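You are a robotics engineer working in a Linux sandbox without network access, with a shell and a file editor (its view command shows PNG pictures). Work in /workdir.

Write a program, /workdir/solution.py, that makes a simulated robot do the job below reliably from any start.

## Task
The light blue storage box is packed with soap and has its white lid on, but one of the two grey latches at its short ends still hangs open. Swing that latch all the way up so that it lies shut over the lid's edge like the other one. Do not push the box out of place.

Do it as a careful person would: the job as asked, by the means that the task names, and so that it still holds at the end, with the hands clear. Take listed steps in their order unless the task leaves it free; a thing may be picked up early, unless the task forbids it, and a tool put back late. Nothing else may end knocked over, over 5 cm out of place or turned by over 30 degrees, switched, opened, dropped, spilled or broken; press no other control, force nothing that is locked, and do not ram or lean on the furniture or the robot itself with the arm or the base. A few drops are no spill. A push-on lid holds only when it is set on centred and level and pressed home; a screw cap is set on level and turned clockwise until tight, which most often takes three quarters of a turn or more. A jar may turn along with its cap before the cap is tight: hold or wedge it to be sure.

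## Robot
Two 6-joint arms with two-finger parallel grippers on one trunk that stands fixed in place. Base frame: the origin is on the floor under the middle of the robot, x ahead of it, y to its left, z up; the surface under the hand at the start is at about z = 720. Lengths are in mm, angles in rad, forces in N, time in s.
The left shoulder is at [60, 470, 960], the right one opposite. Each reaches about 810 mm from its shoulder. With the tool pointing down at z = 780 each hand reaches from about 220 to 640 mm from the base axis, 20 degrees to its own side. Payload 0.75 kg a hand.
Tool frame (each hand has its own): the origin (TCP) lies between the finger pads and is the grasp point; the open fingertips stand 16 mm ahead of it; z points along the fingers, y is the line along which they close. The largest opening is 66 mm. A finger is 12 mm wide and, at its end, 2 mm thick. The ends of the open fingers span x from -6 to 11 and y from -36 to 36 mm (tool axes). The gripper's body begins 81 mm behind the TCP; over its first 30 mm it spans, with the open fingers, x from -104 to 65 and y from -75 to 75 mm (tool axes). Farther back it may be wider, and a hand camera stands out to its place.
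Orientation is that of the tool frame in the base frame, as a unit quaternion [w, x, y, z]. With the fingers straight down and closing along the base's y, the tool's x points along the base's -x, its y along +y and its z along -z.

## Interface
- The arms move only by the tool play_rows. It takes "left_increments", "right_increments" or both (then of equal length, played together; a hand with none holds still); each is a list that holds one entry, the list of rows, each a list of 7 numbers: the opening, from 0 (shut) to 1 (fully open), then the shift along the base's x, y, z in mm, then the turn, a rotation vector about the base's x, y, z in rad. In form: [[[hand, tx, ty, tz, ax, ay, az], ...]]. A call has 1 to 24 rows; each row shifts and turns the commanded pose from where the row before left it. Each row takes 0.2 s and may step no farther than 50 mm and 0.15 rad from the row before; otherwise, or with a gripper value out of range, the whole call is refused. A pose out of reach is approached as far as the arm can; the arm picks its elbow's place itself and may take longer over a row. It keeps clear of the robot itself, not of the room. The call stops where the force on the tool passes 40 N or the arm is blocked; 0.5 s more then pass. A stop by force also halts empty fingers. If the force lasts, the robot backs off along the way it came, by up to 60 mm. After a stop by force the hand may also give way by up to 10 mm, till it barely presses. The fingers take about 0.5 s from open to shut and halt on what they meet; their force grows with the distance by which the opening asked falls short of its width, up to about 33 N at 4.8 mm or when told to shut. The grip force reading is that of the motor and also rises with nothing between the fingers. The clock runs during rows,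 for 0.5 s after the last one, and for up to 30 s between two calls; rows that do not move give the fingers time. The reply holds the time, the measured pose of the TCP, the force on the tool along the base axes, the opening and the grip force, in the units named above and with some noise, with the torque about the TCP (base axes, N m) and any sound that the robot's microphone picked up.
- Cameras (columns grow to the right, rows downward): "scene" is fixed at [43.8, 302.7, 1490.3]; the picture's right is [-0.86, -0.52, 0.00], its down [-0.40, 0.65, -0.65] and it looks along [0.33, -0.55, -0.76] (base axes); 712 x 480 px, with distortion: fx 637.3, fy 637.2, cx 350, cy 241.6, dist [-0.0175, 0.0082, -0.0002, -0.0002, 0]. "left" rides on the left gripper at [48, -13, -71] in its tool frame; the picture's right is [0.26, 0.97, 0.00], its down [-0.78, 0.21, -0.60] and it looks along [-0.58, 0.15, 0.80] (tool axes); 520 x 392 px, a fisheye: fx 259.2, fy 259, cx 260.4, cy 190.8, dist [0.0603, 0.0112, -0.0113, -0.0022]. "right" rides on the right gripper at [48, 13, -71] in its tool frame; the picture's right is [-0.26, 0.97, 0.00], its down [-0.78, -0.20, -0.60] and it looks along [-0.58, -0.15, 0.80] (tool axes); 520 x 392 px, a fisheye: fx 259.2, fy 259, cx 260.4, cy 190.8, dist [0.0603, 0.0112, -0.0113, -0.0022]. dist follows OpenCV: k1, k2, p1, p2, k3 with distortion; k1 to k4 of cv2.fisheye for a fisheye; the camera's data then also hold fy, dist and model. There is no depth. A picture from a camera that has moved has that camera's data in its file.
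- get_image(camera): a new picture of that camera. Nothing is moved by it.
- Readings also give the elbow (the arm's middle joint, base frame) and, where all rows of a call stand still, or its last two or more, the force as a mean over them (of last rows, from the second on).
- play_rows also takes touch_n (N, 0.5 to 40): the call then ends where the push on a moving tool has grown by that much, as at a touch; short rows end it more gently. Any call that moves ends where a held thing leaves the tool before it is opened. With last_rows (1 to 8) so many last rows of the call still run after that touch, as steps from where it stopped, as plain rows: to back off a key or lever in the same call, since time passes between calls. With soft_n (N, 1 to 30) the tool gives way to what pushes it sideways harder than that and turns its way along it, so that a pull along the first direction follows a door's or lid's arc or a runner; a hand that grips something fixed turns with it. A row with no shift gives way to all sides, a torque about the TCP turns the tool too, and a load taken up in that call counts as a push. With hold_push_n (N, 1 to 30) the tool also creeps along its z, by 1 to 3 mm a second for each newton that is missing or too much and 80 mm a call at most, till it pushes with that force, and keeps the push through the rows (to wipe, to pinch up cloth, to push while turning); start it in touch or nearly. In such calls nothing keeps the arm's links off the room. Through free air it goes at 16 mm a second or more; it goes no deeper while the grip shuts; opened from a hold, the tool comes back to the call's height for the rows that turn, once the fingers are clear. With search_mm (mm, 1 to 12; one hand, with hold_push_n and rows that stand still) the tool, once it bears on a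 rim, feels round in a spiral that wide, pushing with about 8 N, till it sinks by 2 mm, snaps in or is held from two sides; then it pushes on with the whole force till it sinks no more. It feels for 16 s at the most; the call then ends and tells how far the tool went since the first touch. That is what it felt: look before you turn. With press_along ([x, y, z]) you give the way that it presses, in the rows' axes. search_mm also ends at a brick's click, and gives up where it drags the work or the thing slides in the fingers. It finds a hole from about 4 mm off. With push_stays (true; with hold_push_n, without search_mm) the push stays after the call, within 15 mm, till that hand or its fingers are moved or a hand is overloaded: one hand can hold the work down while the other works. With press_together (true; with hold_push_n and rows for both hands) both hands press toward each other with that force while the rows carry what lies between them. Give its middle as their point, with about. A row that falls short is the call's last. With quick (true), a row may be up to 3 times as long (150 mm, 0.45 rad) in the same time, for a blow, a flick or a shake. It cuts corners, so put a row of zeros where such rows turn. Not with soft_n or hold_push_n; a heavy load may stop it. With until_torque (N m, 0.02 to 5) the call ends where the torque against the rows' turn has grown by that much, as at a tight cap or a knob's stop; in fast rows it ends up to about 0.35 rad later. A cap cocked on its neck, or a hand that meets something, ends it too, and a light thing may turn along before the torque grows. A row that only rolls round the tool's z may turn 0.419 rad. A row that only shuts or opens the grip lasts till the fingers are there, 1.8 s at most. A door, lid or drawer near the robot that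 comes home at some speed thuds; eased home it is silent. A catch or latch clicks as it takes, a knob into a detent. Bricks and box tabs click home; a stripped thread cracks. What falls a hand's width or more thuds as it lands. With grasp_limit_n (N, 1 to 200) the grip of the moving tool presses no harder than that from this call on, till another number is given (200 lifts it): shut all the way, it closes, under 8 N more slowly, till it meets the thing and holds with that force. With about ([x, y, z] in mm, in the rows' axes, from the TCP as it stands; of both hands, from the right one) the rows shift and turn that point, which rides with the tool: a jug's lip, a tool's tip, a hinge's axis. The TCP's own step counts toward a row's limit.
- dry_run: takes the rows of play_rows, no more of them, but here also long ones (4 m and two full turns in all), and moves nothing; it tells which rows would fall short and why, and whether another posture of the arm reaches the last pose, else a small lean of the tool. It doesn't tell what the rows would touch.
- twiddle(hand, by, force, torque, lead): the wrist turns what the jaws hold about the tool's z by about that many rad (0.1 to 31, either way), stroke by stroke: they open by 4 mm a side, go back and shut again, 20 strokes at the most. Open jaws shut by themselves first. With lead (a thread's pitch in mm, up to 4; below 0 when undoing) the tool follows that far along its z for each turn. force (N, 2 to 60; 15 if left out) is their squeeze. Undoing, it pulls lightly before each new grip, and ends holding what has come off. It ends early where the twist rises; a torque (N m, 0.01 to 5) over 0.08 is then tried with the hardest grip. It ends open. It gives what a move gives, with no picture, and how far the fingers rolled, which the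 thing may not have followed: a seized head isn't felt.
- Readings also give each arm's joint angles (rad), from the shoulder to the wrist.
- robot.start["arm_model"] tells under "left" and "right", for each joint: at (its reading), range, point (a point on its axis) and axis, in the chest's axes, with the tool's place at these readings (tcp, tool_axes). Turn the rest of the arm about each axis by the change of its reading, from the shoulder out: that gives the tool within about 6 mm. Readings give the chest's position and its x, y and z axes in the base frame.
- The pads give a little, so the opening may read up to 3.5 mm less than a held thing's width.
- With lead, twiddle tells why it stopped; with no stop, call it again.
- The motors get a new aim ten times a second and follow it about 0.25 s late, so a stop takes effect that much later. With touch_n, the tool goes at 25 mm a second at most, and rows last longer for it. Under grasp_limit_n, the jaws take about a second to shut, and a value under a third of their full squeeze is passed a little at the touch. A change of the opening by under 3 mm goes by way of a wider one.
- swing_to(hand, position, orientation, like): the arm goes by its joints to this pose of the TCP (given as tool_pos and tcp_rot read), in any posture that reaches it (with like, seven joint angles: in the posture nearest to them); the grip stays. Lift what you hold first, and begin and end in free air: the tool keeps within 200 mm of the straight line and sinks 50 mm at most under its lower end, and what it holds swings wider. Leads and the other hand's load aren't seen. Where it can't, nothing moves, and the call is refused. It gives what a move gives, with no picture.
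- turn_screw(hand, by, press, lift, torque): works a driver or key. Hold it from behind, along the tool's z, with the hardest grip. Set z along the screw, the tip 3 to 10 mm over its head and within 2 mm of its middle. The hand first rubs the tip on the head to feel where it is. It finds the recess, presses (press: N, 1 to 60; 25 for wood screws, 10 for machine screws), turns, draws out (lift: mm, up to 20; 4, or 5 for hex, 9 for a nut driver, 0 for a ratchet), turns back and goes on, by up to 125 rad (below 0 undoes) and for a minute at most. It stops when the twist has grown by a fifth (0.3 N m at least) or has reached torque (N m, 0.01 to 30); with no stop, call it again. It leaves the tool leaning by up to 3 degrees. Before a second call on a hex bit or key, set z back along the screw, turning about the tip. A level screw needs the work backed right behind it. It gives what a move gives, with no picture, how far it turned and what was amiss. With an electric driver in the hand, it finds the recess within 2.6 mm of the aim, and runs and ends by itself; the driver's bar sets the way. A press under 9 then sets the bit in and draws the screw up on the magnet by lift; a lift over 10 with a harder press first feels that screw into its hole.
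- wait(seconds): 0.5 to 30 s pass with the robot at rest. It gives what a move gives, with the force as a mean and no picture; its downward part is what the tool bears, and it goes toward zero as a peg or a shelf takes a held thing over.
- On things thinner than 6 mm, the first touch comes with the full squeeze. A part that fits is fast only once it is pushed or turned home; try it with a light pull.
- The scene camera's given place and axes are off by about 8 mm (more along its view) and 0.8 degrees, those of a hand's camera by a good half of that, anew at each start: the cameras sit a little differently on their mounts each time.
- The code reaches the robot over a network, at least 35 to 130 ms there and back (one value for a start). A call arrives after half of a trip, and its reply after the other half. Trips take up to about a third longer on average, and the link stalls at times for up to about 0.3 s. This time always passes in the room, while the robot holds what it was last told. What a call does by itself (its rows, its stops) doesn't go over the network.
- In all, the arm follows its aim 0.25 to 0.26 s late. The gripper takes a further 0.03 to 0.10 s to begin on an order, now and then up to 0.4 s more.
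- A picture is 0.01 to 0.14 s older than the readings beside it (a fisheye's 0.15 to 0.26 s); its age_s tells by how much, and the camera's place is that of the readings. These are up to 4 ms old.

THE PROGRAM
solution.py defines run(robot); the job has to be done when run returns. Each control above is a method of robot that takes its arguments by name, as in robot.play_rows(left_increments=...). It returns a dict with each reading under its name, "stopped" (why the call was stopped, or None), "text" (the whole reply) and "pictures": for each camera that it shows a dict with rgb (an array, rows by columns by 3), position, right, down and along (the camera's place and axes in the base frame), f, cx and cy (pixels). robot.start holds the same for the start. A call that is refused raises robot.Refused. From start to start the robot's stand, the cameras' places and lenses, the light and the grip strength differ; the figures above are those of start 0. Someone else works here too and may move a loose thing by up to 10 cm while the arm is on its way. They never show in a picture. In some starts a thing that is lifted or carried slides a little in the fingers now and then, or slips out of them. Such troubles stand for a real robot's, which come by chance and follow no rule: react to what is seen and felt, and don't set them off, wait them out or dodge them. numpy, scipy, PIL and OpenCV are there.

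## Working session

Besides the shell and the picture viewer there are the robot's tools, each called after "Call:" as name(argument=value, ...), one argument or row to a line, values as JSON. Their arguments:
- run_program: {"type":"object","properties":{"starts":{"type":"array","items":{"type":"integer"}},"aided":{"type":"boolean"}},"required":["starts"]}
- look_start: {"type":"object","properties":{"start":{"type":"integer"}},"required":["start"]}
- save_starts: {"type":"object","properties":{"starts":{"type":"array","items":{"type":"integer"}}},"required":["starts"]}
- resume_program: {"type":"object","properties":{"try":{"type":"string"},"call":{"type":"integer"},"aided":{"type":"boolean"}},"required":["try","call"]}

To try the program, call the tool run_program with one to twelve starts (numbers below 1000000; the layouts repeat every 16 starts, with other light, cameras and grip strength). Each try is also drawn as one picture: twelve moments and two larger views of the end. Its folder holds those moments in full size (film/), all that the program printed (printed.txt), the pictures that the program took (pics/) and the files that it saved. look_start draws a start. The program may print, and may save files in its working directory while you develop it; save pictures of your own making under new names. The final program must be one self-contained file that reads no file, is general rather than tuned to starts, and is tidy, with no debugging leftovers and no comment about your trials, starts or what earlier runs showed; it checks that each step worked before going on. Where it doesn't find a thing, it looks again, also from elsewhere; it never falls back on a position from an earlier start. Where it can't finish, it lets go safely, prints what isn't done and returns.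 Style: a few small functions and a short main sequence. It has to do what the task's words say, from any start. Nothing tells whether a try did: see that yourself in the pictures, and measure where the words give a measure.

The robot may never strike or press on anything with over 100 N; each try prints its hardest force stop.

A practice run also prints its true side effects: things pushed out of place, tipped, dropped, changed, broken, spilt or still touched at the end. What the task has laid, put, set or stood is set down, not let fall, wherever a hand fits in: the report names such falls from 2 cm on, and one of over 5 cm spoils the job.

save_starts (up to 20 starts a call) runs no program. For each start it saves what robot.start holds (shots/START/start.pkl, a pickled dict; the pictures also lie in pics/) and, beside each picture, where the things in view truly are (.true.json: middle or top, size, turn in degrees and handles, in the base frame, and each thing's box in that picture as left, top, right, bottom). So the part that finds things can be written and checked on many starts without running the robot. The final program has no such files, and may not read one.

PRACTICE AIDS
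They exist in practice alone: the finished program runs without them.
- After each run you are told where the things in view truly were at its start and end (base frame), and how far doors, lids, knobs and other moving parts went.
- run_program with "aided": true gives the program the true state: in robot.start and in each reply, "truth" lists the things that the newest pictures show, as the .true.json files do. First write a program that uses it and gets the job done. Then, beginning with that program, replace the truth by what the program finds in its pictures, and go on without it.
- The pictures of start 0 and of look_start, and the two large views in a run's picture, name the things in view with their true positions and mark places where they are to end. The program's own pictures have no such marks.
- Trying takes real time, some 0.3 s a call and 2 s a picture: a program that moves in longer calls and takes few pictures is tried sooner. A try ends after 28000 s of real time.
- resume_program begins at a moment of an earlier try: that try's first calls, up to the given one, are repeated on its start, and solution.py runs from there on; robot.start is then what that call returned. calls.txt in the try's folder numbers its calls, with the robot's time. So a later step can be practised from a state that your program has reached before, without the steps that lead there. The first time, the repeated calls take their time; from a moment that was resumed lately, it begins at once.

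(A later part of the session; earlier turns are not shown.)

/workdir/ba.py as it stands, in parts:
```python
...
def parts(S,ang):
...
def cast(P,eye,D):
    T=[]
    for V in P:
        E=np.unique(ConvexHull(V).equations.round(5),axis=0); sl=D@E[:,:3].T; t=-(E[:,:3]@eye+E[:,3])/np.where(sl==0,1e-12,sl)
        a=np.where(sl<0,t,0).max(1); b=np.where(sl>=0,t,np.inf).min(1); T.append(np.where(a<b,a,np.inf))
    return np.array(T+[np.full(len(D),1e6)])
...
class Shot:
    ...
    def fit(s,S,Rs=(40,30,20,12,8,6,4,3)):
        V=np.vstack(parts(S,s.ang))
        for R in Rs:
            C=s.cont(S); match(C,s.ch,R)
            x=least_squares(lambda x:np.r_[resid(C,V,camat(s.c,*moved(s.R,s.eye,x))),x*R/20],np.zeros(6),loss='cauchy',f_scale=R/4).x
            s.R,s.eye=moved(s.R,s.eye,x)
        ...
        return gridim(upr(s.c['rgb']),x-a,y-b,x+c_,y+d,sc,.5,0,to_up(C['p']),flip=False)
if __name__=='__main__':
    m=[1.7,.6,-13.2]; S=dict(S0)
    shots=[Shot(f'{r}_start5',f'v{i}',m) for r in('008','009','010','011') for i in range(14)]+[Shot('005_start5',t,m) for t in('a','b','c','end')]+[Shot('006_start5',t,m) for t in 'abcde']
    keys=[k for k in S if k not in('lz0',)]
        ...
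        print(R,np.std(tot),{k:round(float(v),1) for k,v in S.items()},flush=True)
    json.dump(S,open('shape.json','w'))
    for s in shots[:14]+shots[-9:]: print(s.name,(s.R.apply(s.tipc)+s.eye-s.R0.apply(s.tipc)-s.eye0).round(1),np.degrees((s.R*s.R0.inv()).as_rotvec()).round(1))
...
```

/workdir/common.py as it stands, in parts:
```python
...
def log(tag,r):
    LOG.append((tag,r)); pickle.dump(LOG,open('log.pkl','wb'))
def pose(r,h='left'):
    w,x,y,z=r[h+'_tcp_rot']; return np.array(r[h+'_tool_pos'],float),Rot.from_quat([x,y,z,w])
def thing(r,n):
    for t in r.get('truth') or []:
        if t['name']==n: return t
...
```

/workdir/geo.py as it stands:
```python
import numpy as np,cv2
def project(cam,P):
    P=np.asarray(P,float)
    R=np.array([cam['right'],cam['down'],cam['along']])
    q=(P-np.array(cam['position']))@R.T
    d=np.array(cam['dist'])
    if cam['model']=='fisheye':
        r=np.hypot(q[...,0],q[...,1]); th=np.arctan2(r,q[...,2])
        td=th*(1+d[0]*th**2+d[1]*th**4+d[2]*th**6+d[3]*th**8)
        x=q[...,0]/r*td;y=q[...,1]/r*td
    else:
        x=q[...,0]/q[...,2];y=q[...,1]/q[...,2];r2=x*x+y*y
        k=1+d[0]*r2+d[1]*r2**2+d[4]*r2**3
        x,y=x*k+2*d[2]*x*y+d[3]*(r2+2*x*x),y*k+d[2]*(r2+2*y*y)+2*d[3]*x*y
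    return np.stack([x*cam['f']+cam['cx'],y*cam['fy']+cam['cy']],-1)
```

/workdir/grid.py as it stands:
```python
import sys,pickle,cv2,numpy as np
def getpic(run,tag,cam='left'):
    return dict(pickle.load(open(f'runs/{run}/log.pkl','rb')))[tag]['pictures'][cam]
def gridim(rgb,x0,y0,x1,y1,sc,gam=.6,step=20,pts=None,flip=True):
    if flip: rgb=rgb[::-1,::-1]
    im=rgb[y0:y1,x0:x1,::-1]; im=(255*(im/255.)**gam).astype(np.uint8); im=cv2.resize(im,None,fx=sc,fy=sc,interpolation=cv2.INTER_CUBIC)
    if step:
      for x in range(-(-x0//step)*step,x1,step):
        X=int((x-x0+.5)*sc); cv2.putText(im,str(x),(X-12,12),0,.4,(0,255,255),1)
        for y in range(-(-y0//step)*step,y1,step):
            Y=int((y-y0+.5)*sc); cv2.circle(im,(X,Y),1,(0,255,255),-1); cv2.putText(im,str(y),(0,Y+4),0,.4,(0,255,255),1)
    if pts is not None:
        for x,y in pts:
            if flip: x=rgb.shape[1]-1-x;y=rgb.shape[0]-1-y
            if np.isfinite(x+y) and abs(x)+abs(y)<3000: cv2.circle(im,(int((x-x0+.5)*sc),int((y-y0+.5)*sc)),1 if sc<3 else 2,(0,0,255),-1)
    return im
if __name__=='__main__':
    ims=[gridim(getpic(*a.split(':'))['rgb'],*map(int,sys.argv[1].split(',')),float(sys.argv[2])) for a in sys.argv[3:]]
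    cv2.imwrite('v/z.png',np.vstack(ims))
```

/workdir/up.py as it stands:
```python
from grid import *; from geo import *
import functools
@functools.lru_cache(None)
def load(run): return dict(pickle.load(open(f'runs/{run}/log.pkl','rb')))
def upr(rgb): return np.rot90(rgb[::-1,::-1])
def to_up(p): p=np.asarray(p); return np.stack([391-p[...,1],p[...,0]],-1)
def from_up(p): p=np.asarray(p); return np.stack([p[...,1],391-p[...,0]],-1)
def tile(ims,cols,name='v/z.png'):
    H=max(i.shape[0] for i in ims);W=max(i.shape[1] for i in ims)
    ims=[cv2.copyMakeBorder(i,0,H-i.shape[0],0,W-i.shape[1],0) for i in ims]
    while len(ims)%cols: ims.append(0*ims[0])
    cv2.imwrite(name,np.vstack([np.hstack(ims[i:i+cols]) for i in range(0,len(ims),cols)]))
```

View /workdir/v/z.png

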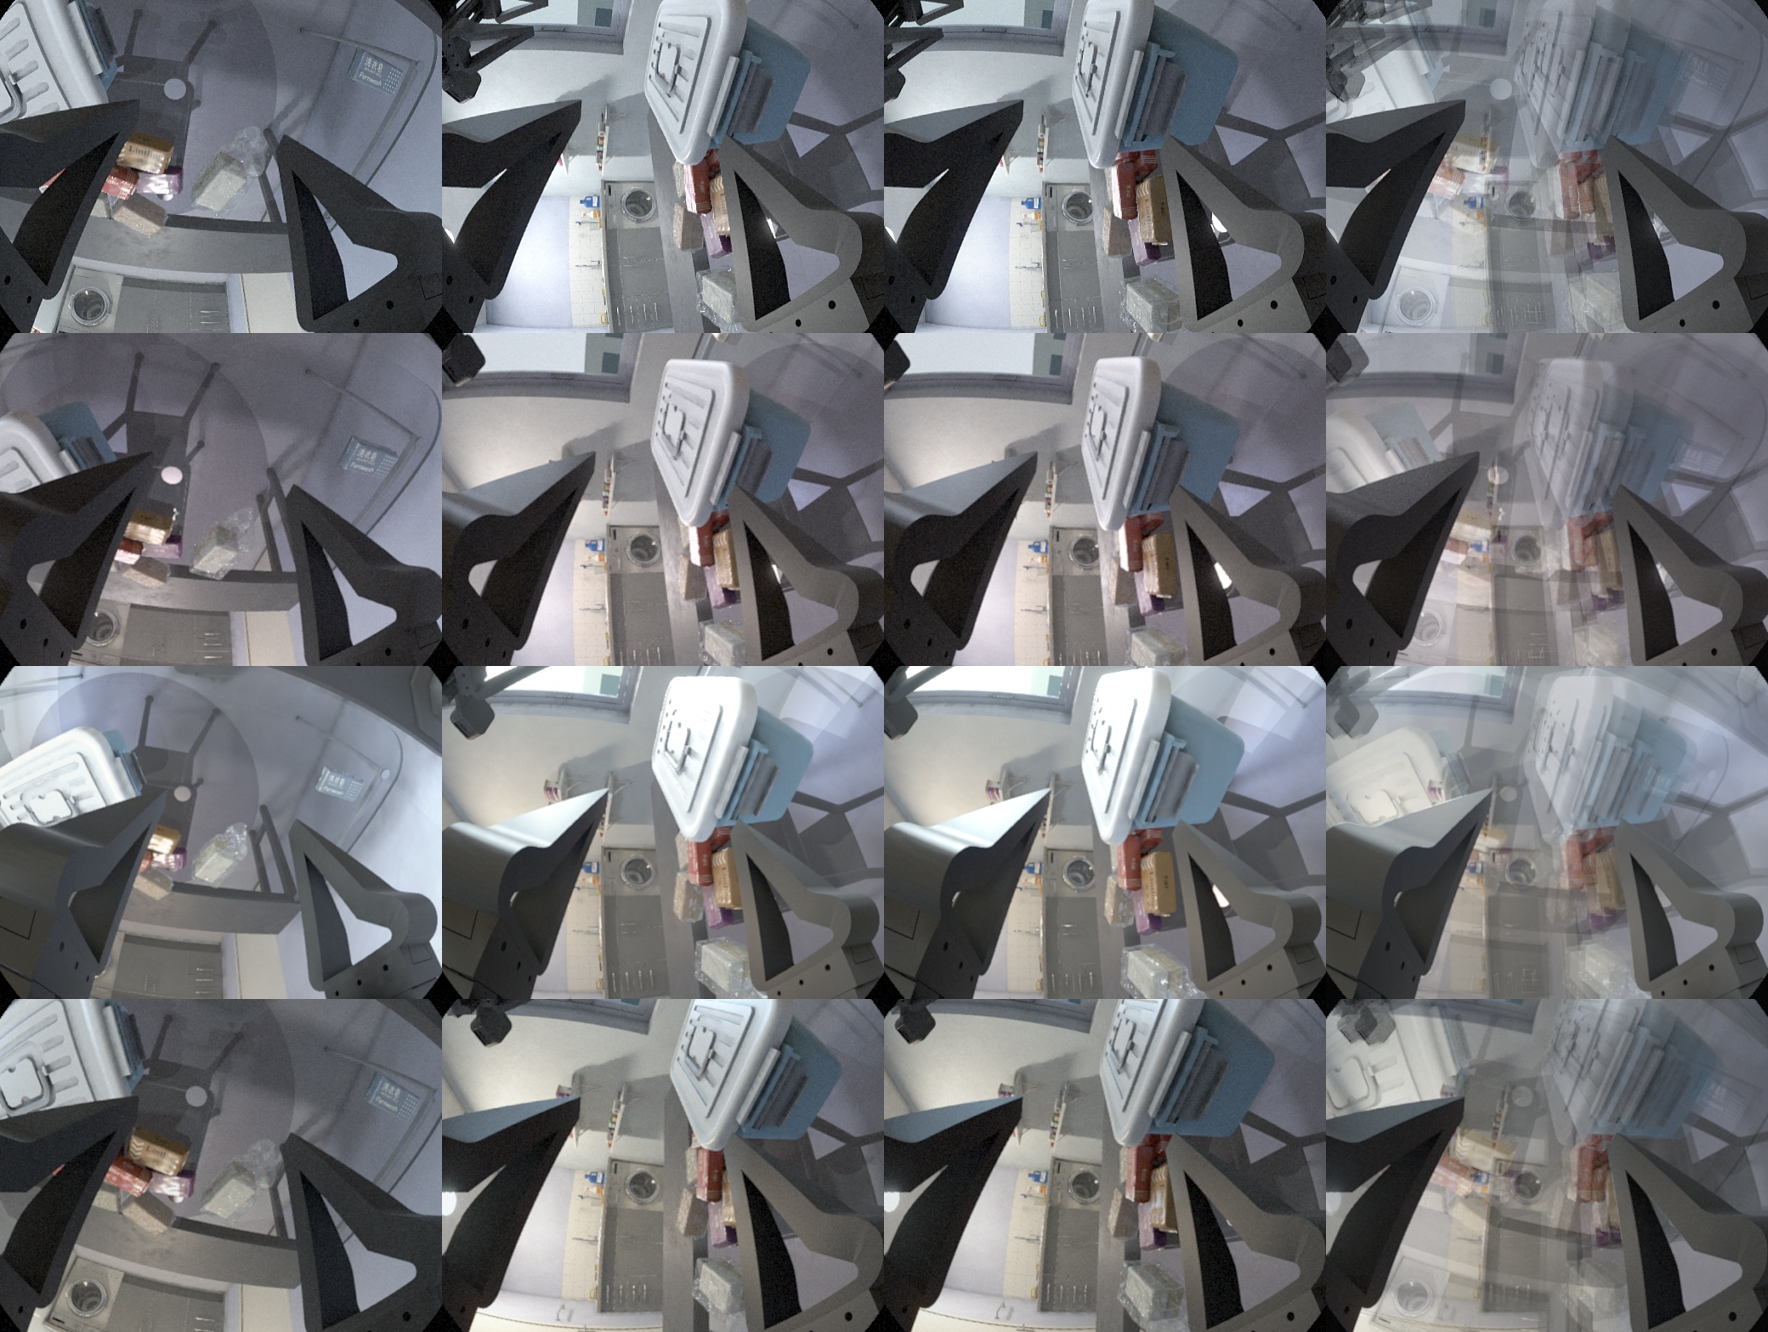

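```bash
cd /workdir && cat > pl2.py <<'E'
from ba import *
S=json.load(open('shape.json')); m=[1.7,.6,-13.2]
def section(ang,tip,Rt,title):
    im=np.full((375,375,3),255,np.uint8); f=lambda V:np.c_[(V[:,0]+30)*5,(35-V[:,2])*5].round().astype(np.int32)
    for k in range(0,375,50): im[:,k]=220; im[(k+25)%375]=220
    for V,c in zip(parts(S,ang),[(230,190,150)]*2+[(200,200,200)]*2+[(120,120,120)]*4): cv2.fillPoly(im,[cv2.convexHull(f(V))],c)
    cv2.polylines(im,[f(tip+Rt.apply([[0,0.3,0],[0,2.3,0],[0,22,-54],[0,6.5,-54]]))],True,(0,0,255),1)
    cv2.putText(im,title,(3,368),0,.45,(0,0,0),1); return im
if __name__=='__main__':
  ims=[]
  for t in ['e']+[f's{i}' for i in range(19)]:
    s=Shot('006_start5',t,m); s.fit(S); r=load('006_start5')[t]; p,R=pose(r['last']); Rc=Rot.from_matrix(np.array([s.c[k] for k in('right','down','along')]).T)
    tip=s.R.apply(s.tipc)+s.eye; Rt=s.R*Rc.inv()*R
    ims.append(section(s.ang,tip,Rt,f"{t} {s.ang} {tip.round(1)} {thing(r,'blue box right latch')['pivot'][:2]}"))
    print(t,(tip-s.R0.apply(s.tipc)-s.eye0).round(1))
  tile(ims,5)
E
python3 pl2.py
```

```text
e [-0.2 23.1  6.1]
s0 [-1.2 21.9  4.1]
s1 [-2.1 22.6  6.2]
s2 [-2.  22.5  6.4]
s3 [-2.6 22.2  6.2]
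s4 [-2.3 22.1  6.1]
s5 [-3.1 22.5  6. ]
s6 [-2.7 22.5  5.8]
s7 [-2.8 22.3  5.8]
s8 [ 0.5 18.2 -1.6]
s9 [-1.9 22.1  6.2]
s10 [-1.9 22.   5.9]
s11 [-1.3 21.8  6.1]
s12 [-1.2 21.8  6.2]
s13 [-0.5 21.9  6.5]
s14 [-0.5 21.5  4.8]
s15 [-1.  21.4  6.7]
s16 [-1.2 21.7  6.9]
s17 [-1.4 21.9  6.6]
s18 [-1.8 22.1  6.8]
```

View /workdir/v/z.png

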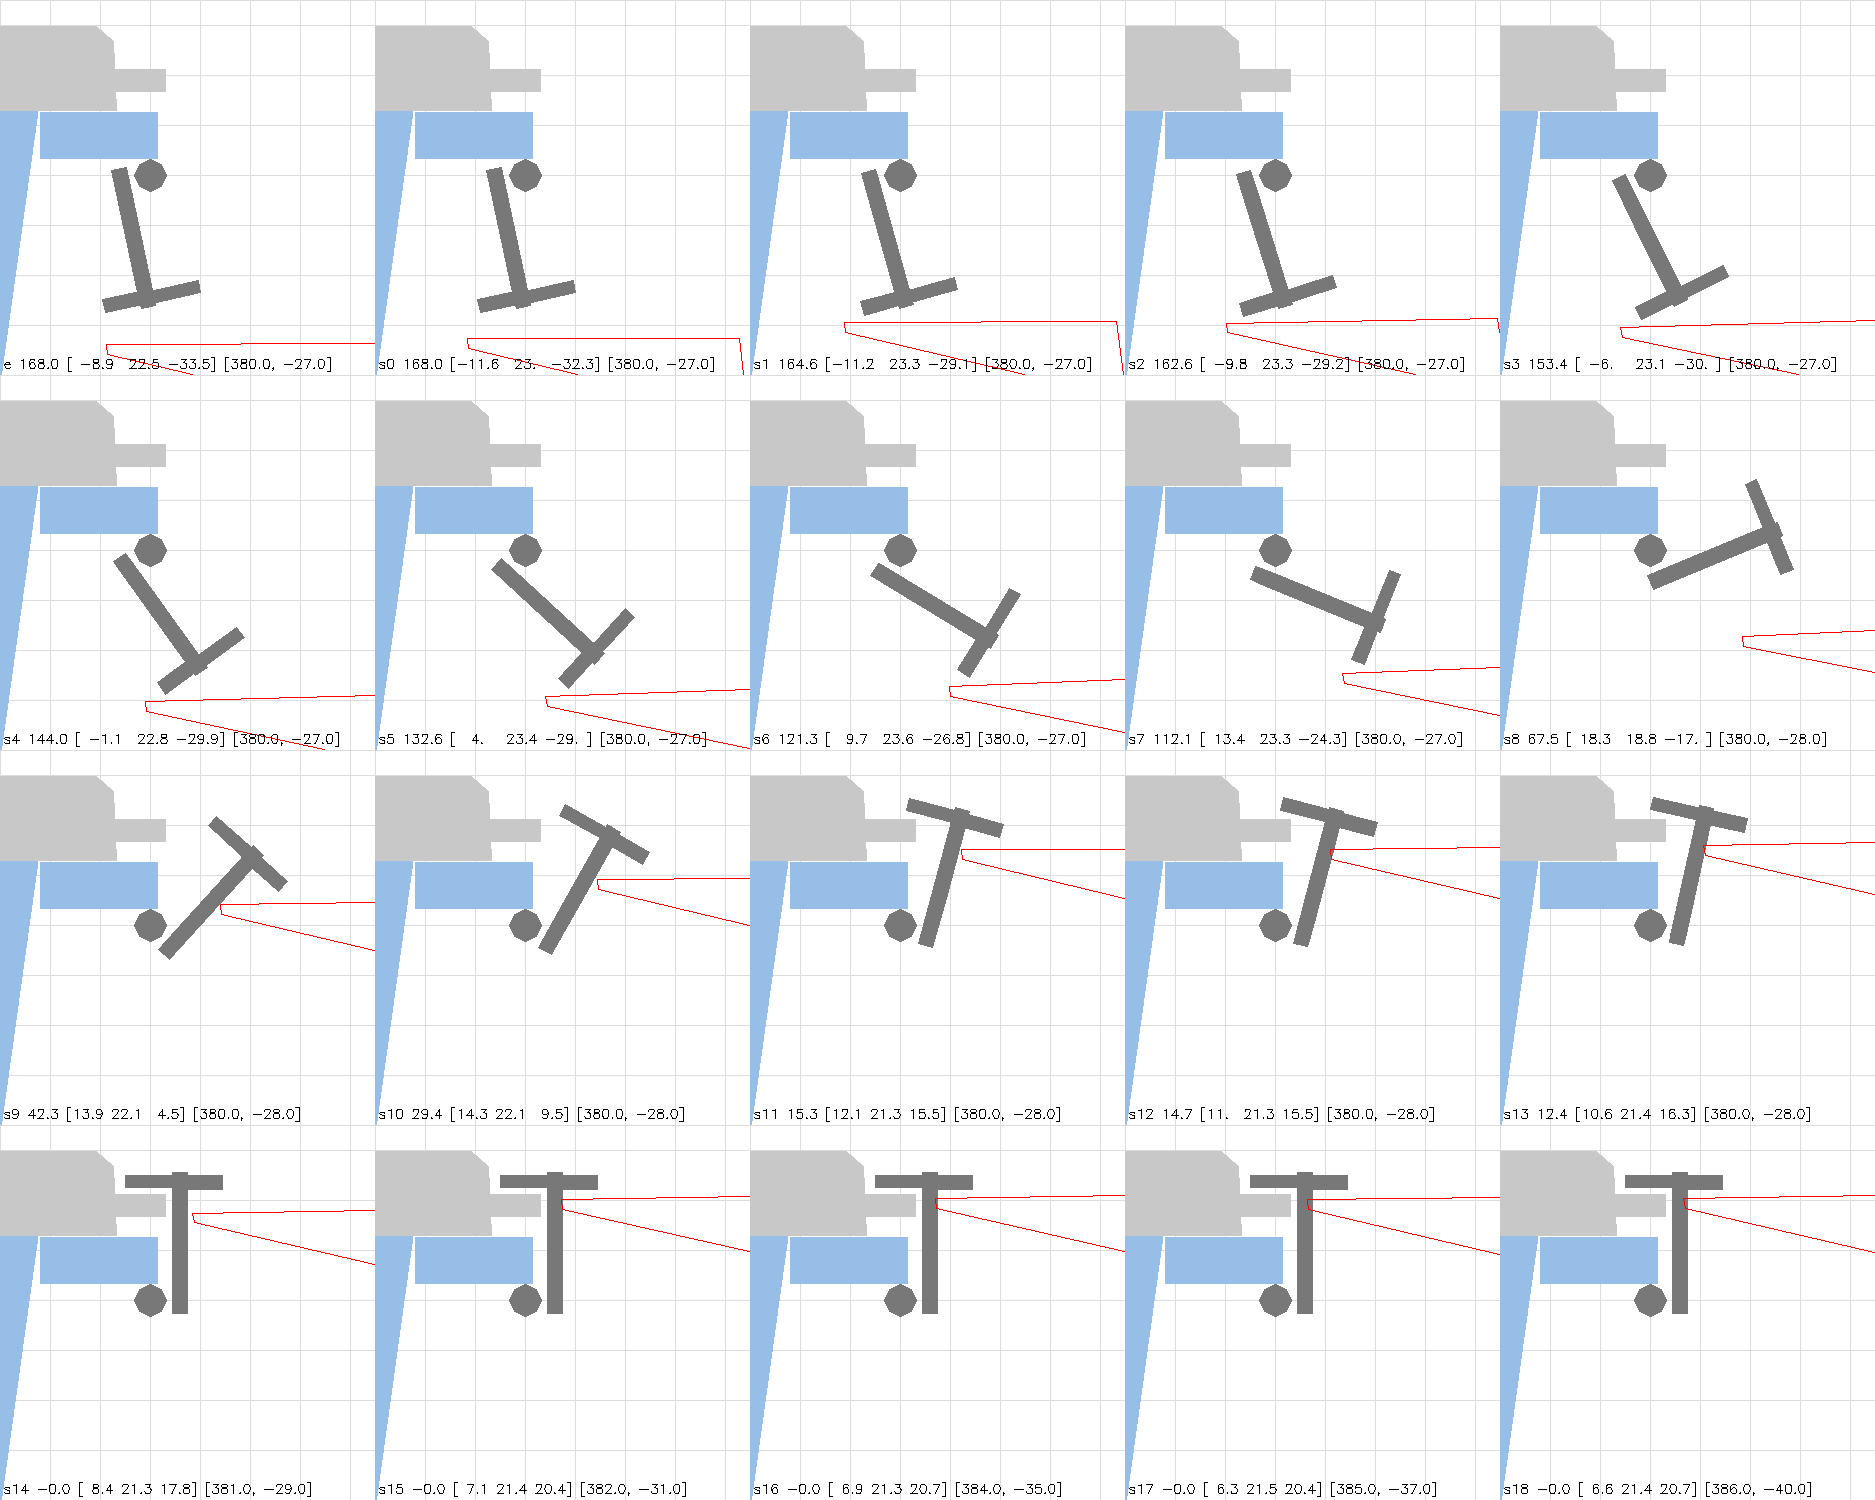

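```bash
cd /workdir && cat > vis.py <<'E'
"""Shut the open latch of the light blue storage box with one fingertip.

Poses are 4 x 4 matrices. The box frame lies in the middle of a latch's hinge:
x points out of the box, y along the hinge and z up. A shut latch is at 0 degrees.
"""
from itertools import product

import cv2
import numpy as np
from numpy.linalg import inv, norm
from scipy.linalg import null_space
from scipy.spatial import ConvexHull
from scipy.spatial.transform import Rotation

TABLE_Z = 720
HINGE_HEIGHT = 126
HINGE_OFFSET = 158          # from the middle of the box
LID = (151, 100, 41)        # half length, half width, corner radius
HANGING = 168               # angle of a latch that hangs open

# Straight edges and outer bounds of the open finger on the tool's +y side.
FINGER_EDGES = np.array([
    [[-3.9, 33.1, 14.7], [-30.7, 40.4, -53.7]],
    [[3.9, 33.6, 16.0], [14.4, 39.5, -38.5]],
    [[3.9, 35.0, 16.0], [11.0, 46.5, -21.0]],
    [[-0.3, 34.5, -5.8], [-21.6, 40.6, -56.8]],
    [[-3.9, 33.1, 14.7], [3.9, 33.6, 16.0]]])
FINGER_BOUNDS = np.array([*product((-5, 5), (32.5, 36), [17]), *product((-32, 22), (39, 61), [-52])])
BOTH_FINGERS = np.array([[1, 1, 1], [1, -1, 1]])


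# ---- Geometry

def pose(axes, place):
    return np.vstack([np.c_[axes, place], [0, 0, 0, 1]])


def motion(shift=(0, 0, 0), turn=(0, 0, 0)):
    return pose(Rotation.from_rotvec(turn).as_matrix(), shift)


def carry(frame, points):
    return points @ frame[:3, :3].T + frame[:3, 3]


def unit(vectors):
    return vectors / norm(vectors, axis=-1, keepdims=True)


def rounded(half_x, half_y, radius):
    """Outline of a rectangle with round corners."""
    arc = np.linspace(0, np.pi / 2, 5)
    corner = np.c_[np.cos(arc) - 1, np.sin(arc) - 1] * radius + [half_x, half_y]
    return np.vstack([corner * signs for signs in product((1, -1), repeat=2)])


def shell(*levels):
    """Corners of a body round the middle of the box, from (z, half x, half y, radius) levels."""
    return [(x - HINGE_OFFSET, y, z) for z, *size in levels for x, y in rounded(*size)]


def box_parts(angle):
    """The blue and the pale convex parts of the box, with the latch at this angle."""
    tub = shell((-126, 114.6, 65.2, 20), (-121, 117.3, 67.9, 22.4), (15, 135.9, 84.7, 32.7))
    bracket = [*product((-22, 1.5), (-45, 45), (3.4, 12.5))]
    lid = shell((13, *LID), (26.8, 150.7, 99.5, 41), (29.9, 147, 96, 37))
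    tab = [*product((-9, 3.1), (-38, 38), (16.9, 21.3))]
    pin = [(x, y, z) for x, z in rounded(3, 3, 2.9) for y in (-38, 38)]
    plate = [(x, y, z + 11.5) for y, z in rounded(34.7, 14, 10.2) for x in (4.4, 7.3)]
    hook = [*product((-4.9, 6.8), (-29.3, 29.3), (22.6, 25.1))]
    lip = [*product((4.9, 14.4), (-24, 24), (22.2, 25))]
    swing = Rotation.from_euler("y", angle, degrees=True).apply
    return [tub, bracket], [lid, tab, pin, swing(plate), swing(hook), swing(lip)]


def edge_points(segments, eye):
    """Points about a degree apart along the segments, and their normals across the view."""
    points, normals = [], []
    for start, end in segments:
        normal = np.cross(unit(start - eye), unit(end - eye))
        count = round(norm(normal) / 0.014)
        points += [start + (end - start) * (i + 0.5) / count for i in range(count)]
        normals += [normal] * count
    return np.reshape(points, (-1, 3)), unit(np.reshape(normals, (-1, 3)))


def silhouette(hull, eye):
    """Points on the outline of a convex part, and their outward normals."""
    rays = hull.points - eye
    ahead = rays.mean(0)
    ring = hull.points[ConvexHull(rays @ null_space([ahead]) / (rays @ ahead)[:, None]).vertices]
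    points, normals = edge_points(zip(ring, np.roll(ring, 1, 0)), eye)
    return points, -normals * np.sign(normals @ ahead)[:, None]


def first_hit(hulls, eye, targets):
    """Index of the part that each line of sight meets first; len(hulls) where it meets none."""
    depths = []
    for hull in hulls:
        slopes = (targets - eye) @ hull.equations[:, :3].T + 1e-12
        crossings = -(hull.equations @ [*eye, 1]) / slopes
        enter = np.where(slopes < 0, crossings, 0).max(1)
        leave = np.where(slopes > 0, crossings, np.inf).min(1)
        depths.append(np.where(enter < leave, enter, np.inf))
    return np.argmin(depths + [np.full(len(targets), 1e9)], axis=0)


def box_edges(angle, eye, tool):
    """Visible edges of the box: points, normals, and +1 or -1 where blue begins or ends."""
    blue, pale = box_parts(angle)
    fingers = [carry(tool, FINGER_BOUNDS * side) for side in BOTH_FINGERS]
    hulls = [ConvexHull(part) for part in blue + pale + fingers]
    blueness = np.array([1] * len(blue) + [0] * len(pale) + [np.nan] * len(fingers) + [0])
    edges = []
    for index, hull in enumerate(hulls[:-len(fingers)]):
        points, normals = silhouette(hull, eye)
        change = blueness[first_hit(hulls, eye, points + normals)] - blueness[index]
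        shown = (first_hit(hulls, eye, points - 0.3 * normals) == index) & (abs(change) >= blueness[index])
        edges.append((points[shown], normals[shown], change[shown]))
    return [np.concatenate(column) for column in zip(*edges)]


# ---- Pictures

def camera_pose(picture):
    return pose(np.transpose([picture[axis] for axis in ("right", "down", "along")]), picture["position"])


def sample(picture, layers, points):
    """Values of the layers where a grid of camera-frame points is seen; NaN outside the picture."""
    x, y, z = np.moveaxis(points, -1, 0)
    off_axis, k = np.hypot(x, y) + 1e-9, picture["dist"]
    if picture["model"] == "fisheye":
        radius, terms = np.arctan2(off_axis, z), [k[3], k[2], k[1], k[0], 1]
    else:
        radius, terms = np.minimum(off_axis / np.maximum(z, 1), 1.5), [k[4], k[1], k[0], 1]
    scale = radius * np.polyval(terms, radius ** 2) / off_axis
    pixels = np.dstack([x * scale * picture["f"] + picture["cx"], y * scale * picture["fy"] + picture["cy"]])
    return np.array([cv2.remap(layer, np.float32(pixels), None, cv2.INTER_LINEAR, borderValue=np.nan)
                     for layer in layers])


def light_and_blue(picture):
    """Two layers in which a clear edge is a step of about 1, whatever the exposure and cast."""
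    logs = np.log(cv2.GaussianBlur(np.float32(picture["rgb"]), (0, 0), 0.8) + 6)
    tint = logs[..., 1] - logs[..., 0]
    blue = cv2.GaussianBlur(np.clip(tint - np.median(tint), 0, 0.5), (0, 0), 1)
    return logs.mean(2) / 0.15, blue / 0.12


def align(picture, layers, seen, points, normals, judge, reach, stiffness):
    """Move a model's pose in the camera frame till its edges lie on the picture's edges.
    """
    def evidence(places, across, gap):
        step = across * norm(places, axis=-1, keepdims=True) * gap / picture["f"]
        return np.nan_to_num(judge(sample(picture, layers, places + step) - sample(picture, layers, places - step)))
    shifts = np.array([*product(np.linspace(-reach, reach, 21), repeat=3)])
    places, across = carry(seen, points), normals @ seen[:3, :3].T
    gap = max(2, 0.06 * reach * picture["f"] / np.median(norm(places, axis=1)))
    seen = motion(shifts[evidence(places + shifts[:, None], across, gap).sum(1).argmax()]) @ seen
    for span in (12, 10, 8, 6, 5, 4, 3, 3):
        places, across = carry(seen, points), normals @ seen[:3, :3].T
        pixel = norm(places, axis=1, keepdims=True) / picture["f"]
        offsets = np.linspace(-span, span, 49)[:, None]
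        found = evidence(places + across * pixel * offsets[..., None], across, 1) * np.exp(-0.5 * (offsets / span) ** 2)
        miss = offsets[found.argmax(0), 0]
        slopes = np.c_[across, np.cross(places, across)] / pixel
        twist = np.zeros(6)
        for _ in range(8):
            weighted = slopes.T * found.max(0).clip(0) ** 2 / (1 + (4 * (slopes @ twist - miss) / span) ** 2)
            twist = np.linalg.solve(weighted @ slopes + np.diag([0.1] * 3 + [stiffness] * 3), weighted @ miss)
        seen = motion(twist[:3], twist[3:]) @ seen
    return seen, evidence(carry(seen, points)[None], normals @ seen[:3, :3].T, 1.5)[0]


def find_fingers(pictures, nominal, reach=20):
    """True pose of the tool in its camera's frame, from the edges that all pictures share."""
    segments = np.vstack([FINGER_EDGES * side for side in BOTH_FINGERS])
    layers = [light_and_blue(picture)[0] for picture in pictures]
    return align(pictures[0], layers, nominal, *edge_points(segments, inv(nominal)[:3, 3]),
                 lambda steps: np.tanh(abs(steps)).mean(0), reach, 1e5)
E
cat > t_fing.py <<'E'
import vis; from vis import *
from up import load,tile,gridim
import time
np.set_printoptions(suppress=True,linewidth=200)
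def tool_pose(r,h='left'):
    w,x,y,z=r[h+'_tcp_rot']; return pose(Rotation.from_quat([x,y,z,w]).as_matrix(),r[h+'_tool_pos'])
def pix(pic,P):
    g=np.float32(np.mgrid[:pic['rgb'].shape[0],:pic['rgb'].shape[1]][::-1]); return sample(pic,[g[0].copy(),g[1].copy()],P[None])[:,0].T
SETS={'007_start0':['start','0','a','c','top','e'],'007_start4':['start','0','a','c','top','e'],'007_start8':['start','0','a','c','top','e'],'007_start9':['start','0','a','c','top','e'],'006_start5':['start','0','a','c','s10','e']}
if __name__=='__main__':
  ims=[]
  for run,tags in SETS.items():
    L=load(run); pics=[L[t]['pictures']['left'] for t in tags]; nom=inv(camera_pose(pics[0]))@tool_pose(L['start'])
    for n in(1,2,3,6):
        t=time.time(); seen,ev=find_fingers(pics[:n],nom)
        print(run,n,(inv(seen)-inv(nom))[:3,3].round(1),np.degrees(Rotation.from_matrix((seen@inv(nom))[:3,:3]).as_rotvec()).round(2),carry(seen,np.array([0,33,16.])).round(1),ev.mean().round(2),round(time.time()-t,1))
    P,_=edge_points(np.vstack([FINGER_EDGES*s for s in BOTH_FINGERS]),inv(nom)[:3,3])
    m=np.exp(np.mean([np.log(p['rgb']+1.) for p in pics],0))
    ims.append(gridim(m,0,100,520,392,1.8,.5,0,pix(pics[0],carry(seen,P))[::2],flip=False))
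  tile(ims,2)
E
python3 t_fing.py
```

```text
007_start0 1 [-4.4  4.9 -5.7] [-0.69 -0.41 -0.2 ] [ 27.5 -12.1 105.9] 0.84 1.1
007_start0 2 [-4.   4.5 -5. ] [-0.47 -0.56 -0.05] [ 27.4 -11.7 105.6] 0.86 0.7
007_start0 3 [-4.   4.6 -5. ] [-0.46 -0.56 -0.09] [ 27.4 -11.6 105.6] 0.86 1.0
007_start0 6 [-4.1  4.2 -5. ] [-0.6  -0.82 -0.04] [ 27.3 -11.4 105.7] 0.87 1.1
007_start4 1 [ 4.3 -2.1 -1.7] [ 0.39 -0.21 -0.09] [ 33.1  -3.6 108.4] 0.85 0.7
007_start4 2 [ 4.7 -1.1 -1.8] [ 0.37  0.21 -0.55] [ 32.8  -3.9 108.3] 0.86 0.9
007_start4 3 [ 4.8 -1.  -1.6] [ 0.42  0.32 -0.45] [ 32.9  -3.7 108.1] 0.87 0.9
007_start4 6 [ 4.7 -0.9 -1.7] [ 0.37  0.35 -0.49] [ 32.9  -3.7 108.2] 0.88 1.2
007_start8 1 [ 6.3 -7.9 -7.8] [-0.26  0.12 -0.47] [ 37.   -2.9 115.6] 0.84 0.6
007_start8 2 [ 6.4 -8.2 -8.1] [-0.2  -0.08 -0.6 ] [ 36.9  -3.2 116.1] 0.8 0.6
007_start8 3 [  4.9 -14.4 -12.9] [-0.24 -2.78  0.22] [ 37.6  -5.4 122. ] 0.72 0.7
007_start8 6 [  4.7 -14.4 -13.2] [-0.41 -2.82  0.26] [ 37.6  -5.2 122.1] 0.74 1.0
007_start9 1 [-6.7  4.9 -0.5] [-0.26 -0.25 -0.1 ] [ 28.9 -11.5 100.2] 0.87 0.6
007_start9 2 [-6.6  4.   0.1] [-0.19 -0.68  0.27] [ 29.1 -10.9 100.1] 0.85 0.7
007_start9 3 [-7.1  2.9  0.1] [-0.44 -1.31  0.64] [ 29.2 -10.3 100.4] 0.84 0.7
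007_start9 6 [-6.9  3.2 -0.2] [-0.46 -1.21  0.38] [ 29.  -10.6 100.6] 0.85 0.9
006_start5 1 [  0.7  -0.7 -18.4] [-0.61 -0.84 -0.26] [ 30.4 -14.  118.9] 0.74 0.7
006_start5 2 [  2.2   0.6 -15.8] [ 0.05 -0.06 -0.74] [ 30.3 -13.1 116.9] 0.79 0.6
006_start5 3 [  2.4   0.9 -15.8] [ 0.09  0.09 -0.8 ] [ 30.3 -13.2 116.9] 0.79 0.7
006_start5 6 [  2.6   1.  -15.6] [ 0.23  0.19 -0.77] [ 30.3 -13.2 116.8] 0.82 1.0
```

View /workdir/v/z.png

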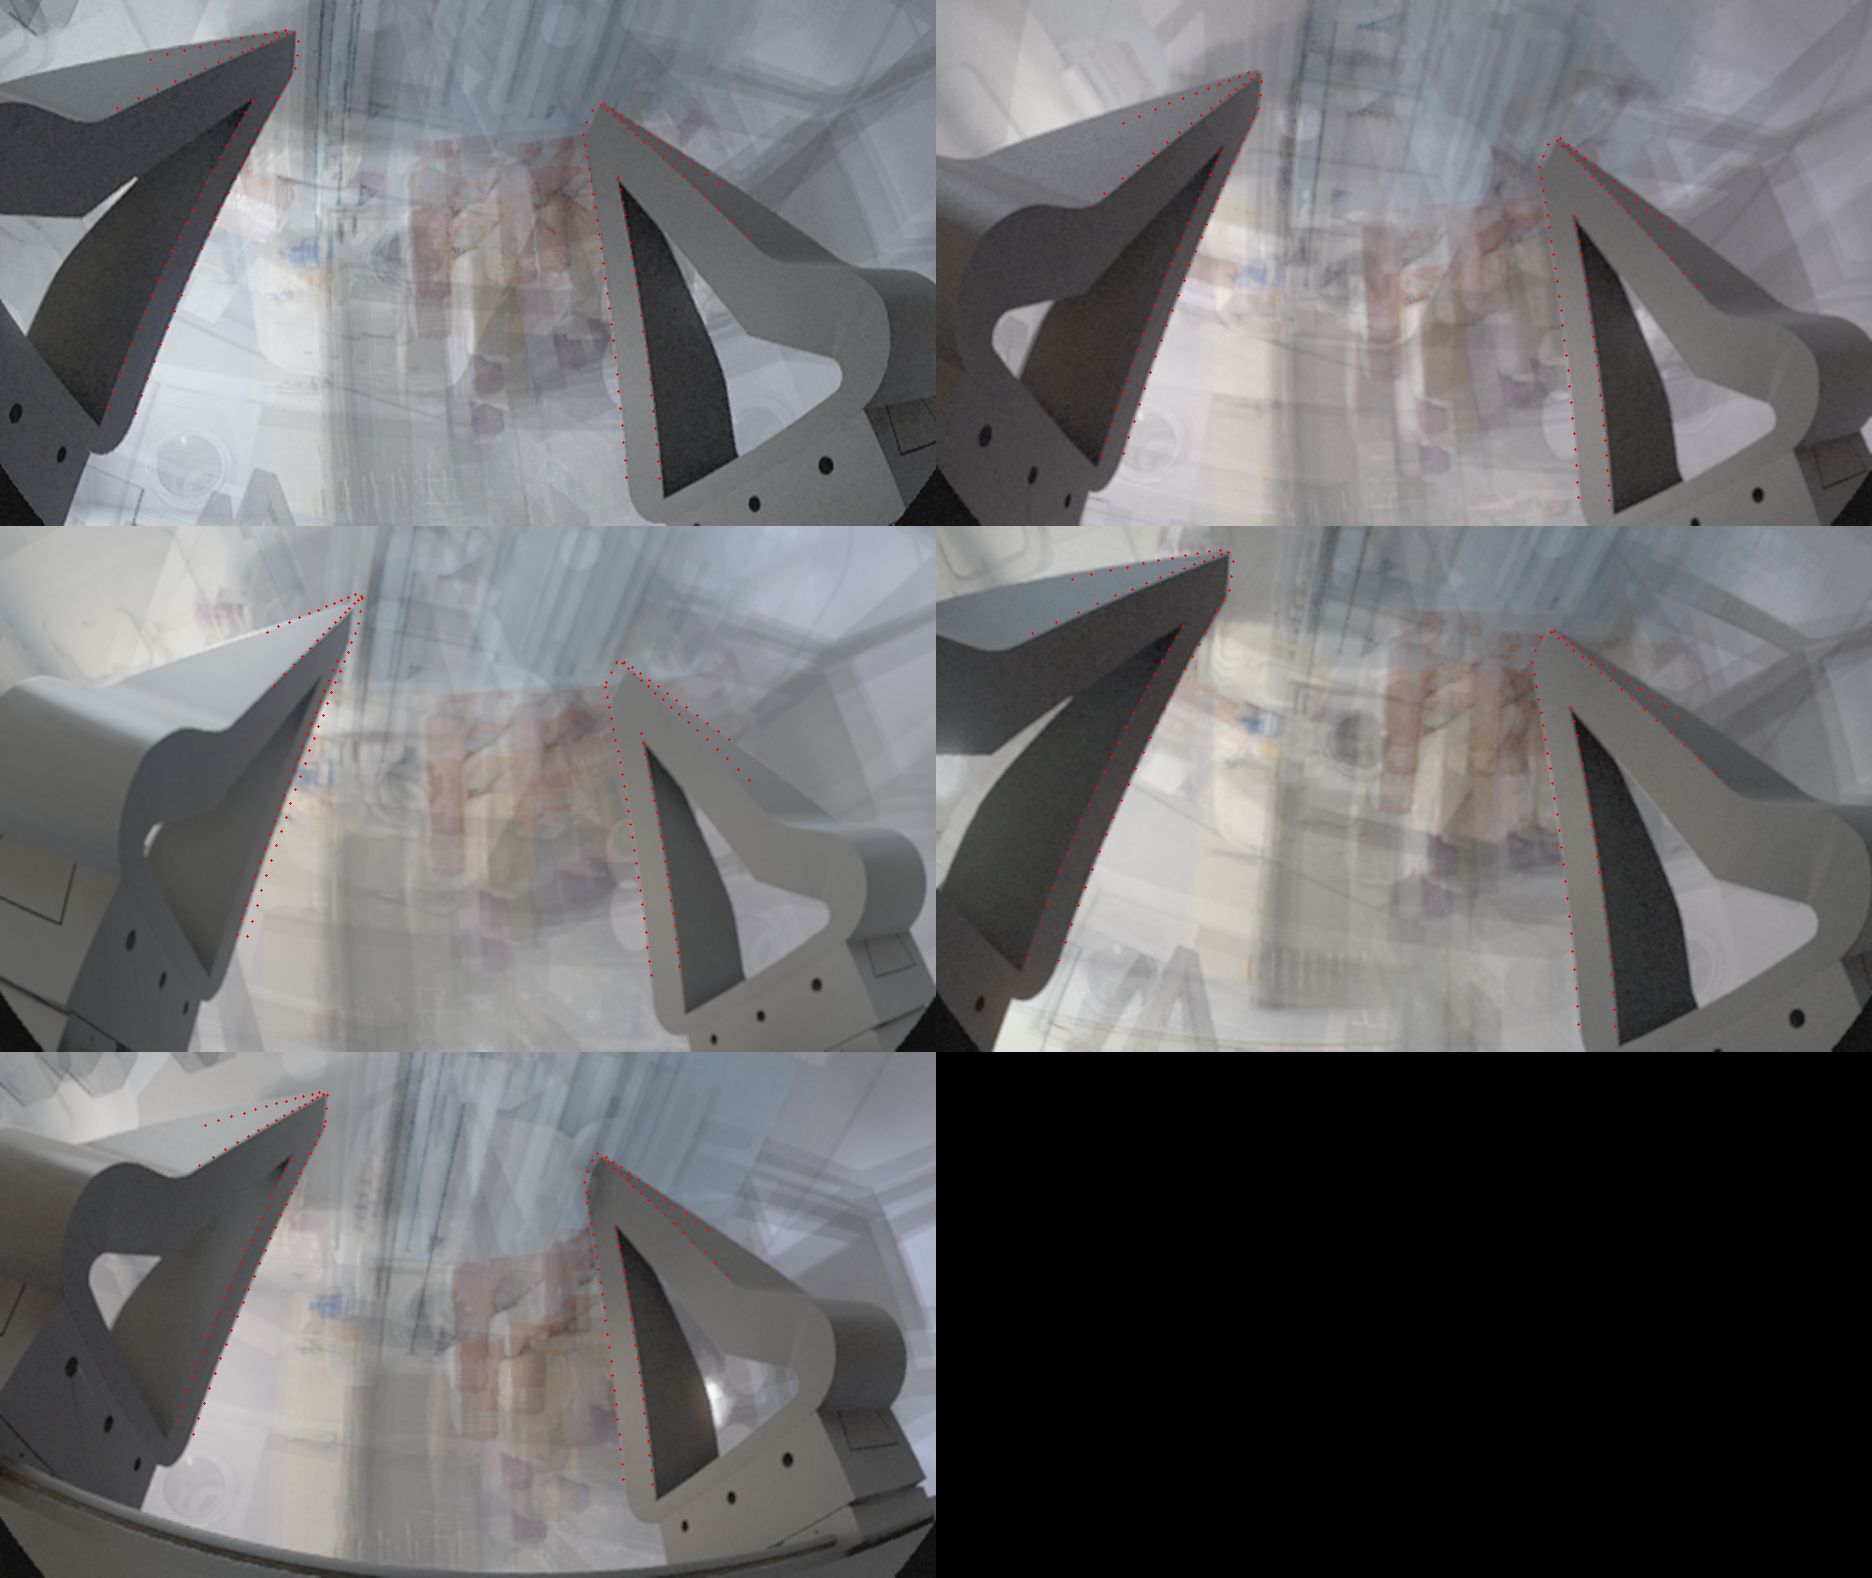

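```bash
cd /workdir && python3 - <<'E'
import re
s=open('vis.py').read()
i=s.index('def align(')
s=s[:i]+'''class Edges:
    """A model's edges, to be laid on picture layers. judge rates the layers' steps across each edge."""

    def __init__(self, picture, layers, points, normals, judge):
        self.picture, self.layers, self.judge = picture, layers, judge
        self.points, self.normals = points, normals

    def evidence(self, seen, gap=1.5, shifts=np.zeros((1, 1, 3))):
        """How clearly (up to 1) each edge point shows, for each shift from the pose seen."""
        places = carry(seen, self.points) + shifts
        step = self.normals @ seen[:3, :3].T * norm(places, axis=2, keepdims=True) * gap / self.picture["f"]
        outer, inner = (sample(self.picture, self.layers, places + side) for side in (step, -step))
        return np.nan_to_num(self.judge(outer - inner))

    def snap(self, seen, spans, stiffness):
        """Pull the pose onto the edges nearby, looking so many pixels to each side in turn."""
        for span in spans:
            places, across = carry(seen, self.points), self.normals @ seen[:3, :3].T
            pixel = norm(places, axis=1, keepdims=True) / self.picture["f"]
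            offsets = np.linspace(-span, span, 49)[:, None]
            found = self.evidence(seen, 1, across * pixel * offsets[..., None]) * np.exp(-(offsets / span) ** 2 / 2)
            miss, twist = offsets[found.argmax(0), 0], np.zeros(6)
            slopes = np.c_[across, np.cross(places, across)] / pixel
            for _ in range(8):
                weighted = slopes.T * found.max(0).clip(0) ** 2 / (1 + (4 * (slopes @ twist - miss) / span) ** 2)
                twist = np.linalg.solve(weighted @ slopes + np.diag([0.1] * 3 + [stiffness] * 3), weighted @ miss)
            seen = motion(twist[:3], twist[3:]) @ seen
        return seen

    def search(self, seen, reach, spans, stiffness):
        """The best pose in the camera frame within reach (mm) of the pose seen."""
        steps = np.linspace(-reach, reach, 25)
        gap = max(2, 0.05 * reach * self.picture["f"] / np.median(norm(carry(seen, self.points), axis=1)))
        poses = []
        for depth in steps[::2]:
            shifts = np.array([*product(steps, steps, [depth])])
            best = shifts[self.evidence(seen, gap, shifts[:, None]).sum(1).argmax()]
            poses.append(self.snap(motion(best) @ seen, spans, stiffness))
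        return max(poses, key=lambda candidate: self.evidence(candidate).sum())


def finger_edges(pictures, eye, E=None):
    E = FINGER_EDGES if E is None else E
    edges = []
    for side, (segment, darker) in product(BOTH_FINGERS, zip(E, FINGER_SHADES)):
        points, normals = edge_points([segment * side], eye)
        edges.append((points, normals * side[1], np.full(len(points), darker)))
    points, normals, signed = (np.concatenate(column) for column in zip(*edges))
    return Edges(pictures[0], [light_and_blue(picture)[0] for picture in pictures], points, normals,
                 lambda steps: np.tanh(np.where(signed, steps, abs(steps))).mean(0))


def find_fingers(pictures, nominal, reach=24):
    """True pose of the tool in its camera's frame, from the edges that all pictures share."""
    edges = finger_edges(pictures, inv(nominal)[:3, 3])
    seen = edges.search(nominal, reach, (6, 5, 4, 3, 3), 1e6)
    return seen, edges.evidence(seen)[0]
'''
i=s.index('FINGER_EDGES = '); j=s.index('FINGER_BOUNDS = ')
s=s[:i]+'''FINGER_EDGES = np.array([
    [[-3.9, 33.1, 14.7], [-30.7, 40.4, -53.7]],
    [[11.0, 45.5, -21.0], [3.9, 35.0, 16.0]],
    [[3.9, 33.6, 16.0], [-3.9, 33.1, 14.7]],
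    [[-0.3, 34.5, -5.8], [-21.6, 40.6, -56.8]],
    [[3.9, 33.6, 16.0], [14.4, 39.5, -38.5]],
    [[-0.3, 34.5, -5.8], [6, 38.5, -38]],
    [[-21.6, 40.6, -56.8], [13, 40.6, -56.8]]])
FINGER_SHADES = (True, False, True, True, False, False, False)
'''+s[j:]
open('vis.py','w').write(s)
E
python3 - <<'E'
from t_fing import *
from scipy.optimize import least_squares
from geo import project
L=load('007_start0'); pics=[L[t]['pictures']['left'] for t in SETS['007_start0']]; nom=inv(camera_pose(pics[0]))@tool_pose(L['start'])
seen=nom@motion([4,-4.5,5]); e=finger_edges(pics,inv(nom)[:3,3]); e.judge=lambda s:np.tanh(abs(s)).mean(0); seen=e.snap(seen,(6,5,4,3),1e6)
e.judge=lambda s:np.tanh(s).mean(0); print(e.evidence(seen).round(1))
c=dict(pics[0]); m=inv(seen); c['position']=m[:3,3]; c['right'],c['down'],c['along']=m[:3,:3].T
for p in [(750,333),(835,398),(664,497),(619,178)]:
    f=lambda x:[x[0],33.1+(14.7-x[1])*.105,x[1]]
    print(np.round(f(least_squares(lambda x:project(c,f(x))-(np.array(p)/1.8-.5+[0,100]),[0,-30]).x),1))
E
```

```text
[[ 0.2  0.1  0.2  0.3  0.2  0.1 -0.  -0.1 -0.2 -0.2  0.   0.  -0.  -0.   0.  -0.   0.   0.   0.   0.  -0.  -0.   0.   0.3  0.3  0.3  0.3  0.  -0.  -0.1 -0.  -0.   0.2  0.1  0.2  0.4  0.4  0.3  0.
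   0.1  0.1  0.4  0.2  0.4  0.3  0.4  0.5  0.3  0.   0.2  0.2  0.2  0.4  0.6  0.6  0.8  0.9  0.8  0.9  0.8  0.8  1.   0.9  0.8  0.7  0.7  0.9  0.4  0.8  0.6  0.5  0.6  0.6  0.3  0.4 -0.6 -0.2  1.
   1.   1.   1.   1.   1.   1.   1.   1.   1.   1.   1.   1.   0.9  1.   1.   1.   0.9  0.9  0.9  0.9  0.9  0.9  1.   0.9  0.9  0.8  0.9  1.   1.   1.   1.   0.9  1.   0.9  1.   0.9  0.9  0.9  0.2
  -0.2 -0.2  0.1  0.3  0.3  0.3  0.5  0.6  0.6  0.5  0.4  0.5  0.5  0.5  0.5  0.5  0.6  0.6  0.6  0.5  0.6  0.6  0.5  0.6  0.5  0.6  0.6  0.5  0.6  0.6  0.6  0.6 -0.6 -0.9 -0.9 -0.7 -0.9 -0.9 -0.6
  -0.7 -0.8 -0.7 -0.7 -0.5  0.1  0.3  0.3  0.3  0.3  0.5  0.4  0.5  0.3  0.6 -0.9 -0.9 -0.4 -0.6 -0.5 -0.2 -0.4 -0.5 -0.3 -0.1 -0.1 -0.   0.4  0.4 -0.   0.1 -0.  -0.1 -0.2  0.  -0.1 -0.1 -0.  -0.
   0.9  0.9  0.9  0.9  0.9  0.9  0.9  0.8  0.8  1.   1.   1.   1.   1.   1.   1.   1.   1.   0.7  1.   1.   1.   1.   1.   1.   1.   1.   1.   1.   1.   1.   1.   1.   1.   1.   1.   1.   1.   1.
   1.   1.   1.   1.   1.   1.   1.   1.   1.   1.   1.   1.   0.1  0.1 -0.1  0.2  0.1  0.1 -0.  -0.1  0.2  0.4  0.5  0.7  0.7  0.9  1.   1.   1.   1.   1.   1.   1.   0.8  0.8  0.8  0.8  0.8  0.5
   1.   1.   1.   1.   1.   0.7  0.7  0.5  0.3  0.2 -0.   0.2  0.1 -0.1 -0.   0.3  0.2  0.   0.3  0.2  0.2  0.4  0.5  0.3  0.5  0.6  0.6  0.5  0.8  0.8  0.8  0.7  0.8  0.8  0.8  0.8  0.9  0.9  1.
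   1.   0.9  1.   0.9  1.   1.  -0.1 -0.6 -0.5 -0.4 -0.3 -0.4 -0.3 -0.3 -0.4 -0.3 -0.4 -0.4 -0.4 -0.4 -0.5 -0.4 -0.4 -0.5 -0.4 -0.5 -0.5 -0.5 -0.5 -0.6 -0.6 -0.6 -0.5 -0.4 -0.5 -0.6  0.1 -1.  -1.
  -1.  -0.9 -0.9 -0.8 -0.8 -0.4 -0.4 -0.2 -0.1 -0.1 -0.1 -0.4 -0.3  0.  -0.2 -0.2 -0.3 -0.1  0.4 -1.  -0.2 -0.1 -0.2 -0.6 -0.5 -0.3 -0.7 -0.1 -0.  -0.3 -0.1  0.   0.3  0.1  1.   0.1  0.   0.1  0.1
  -0.1  0. ]]
[  7.2  39.5 -46.6]
[ 13.4  40.9 -59.8]
[-21.   40.8 -58.9]
[-1.4 35.2 -5.2]
```

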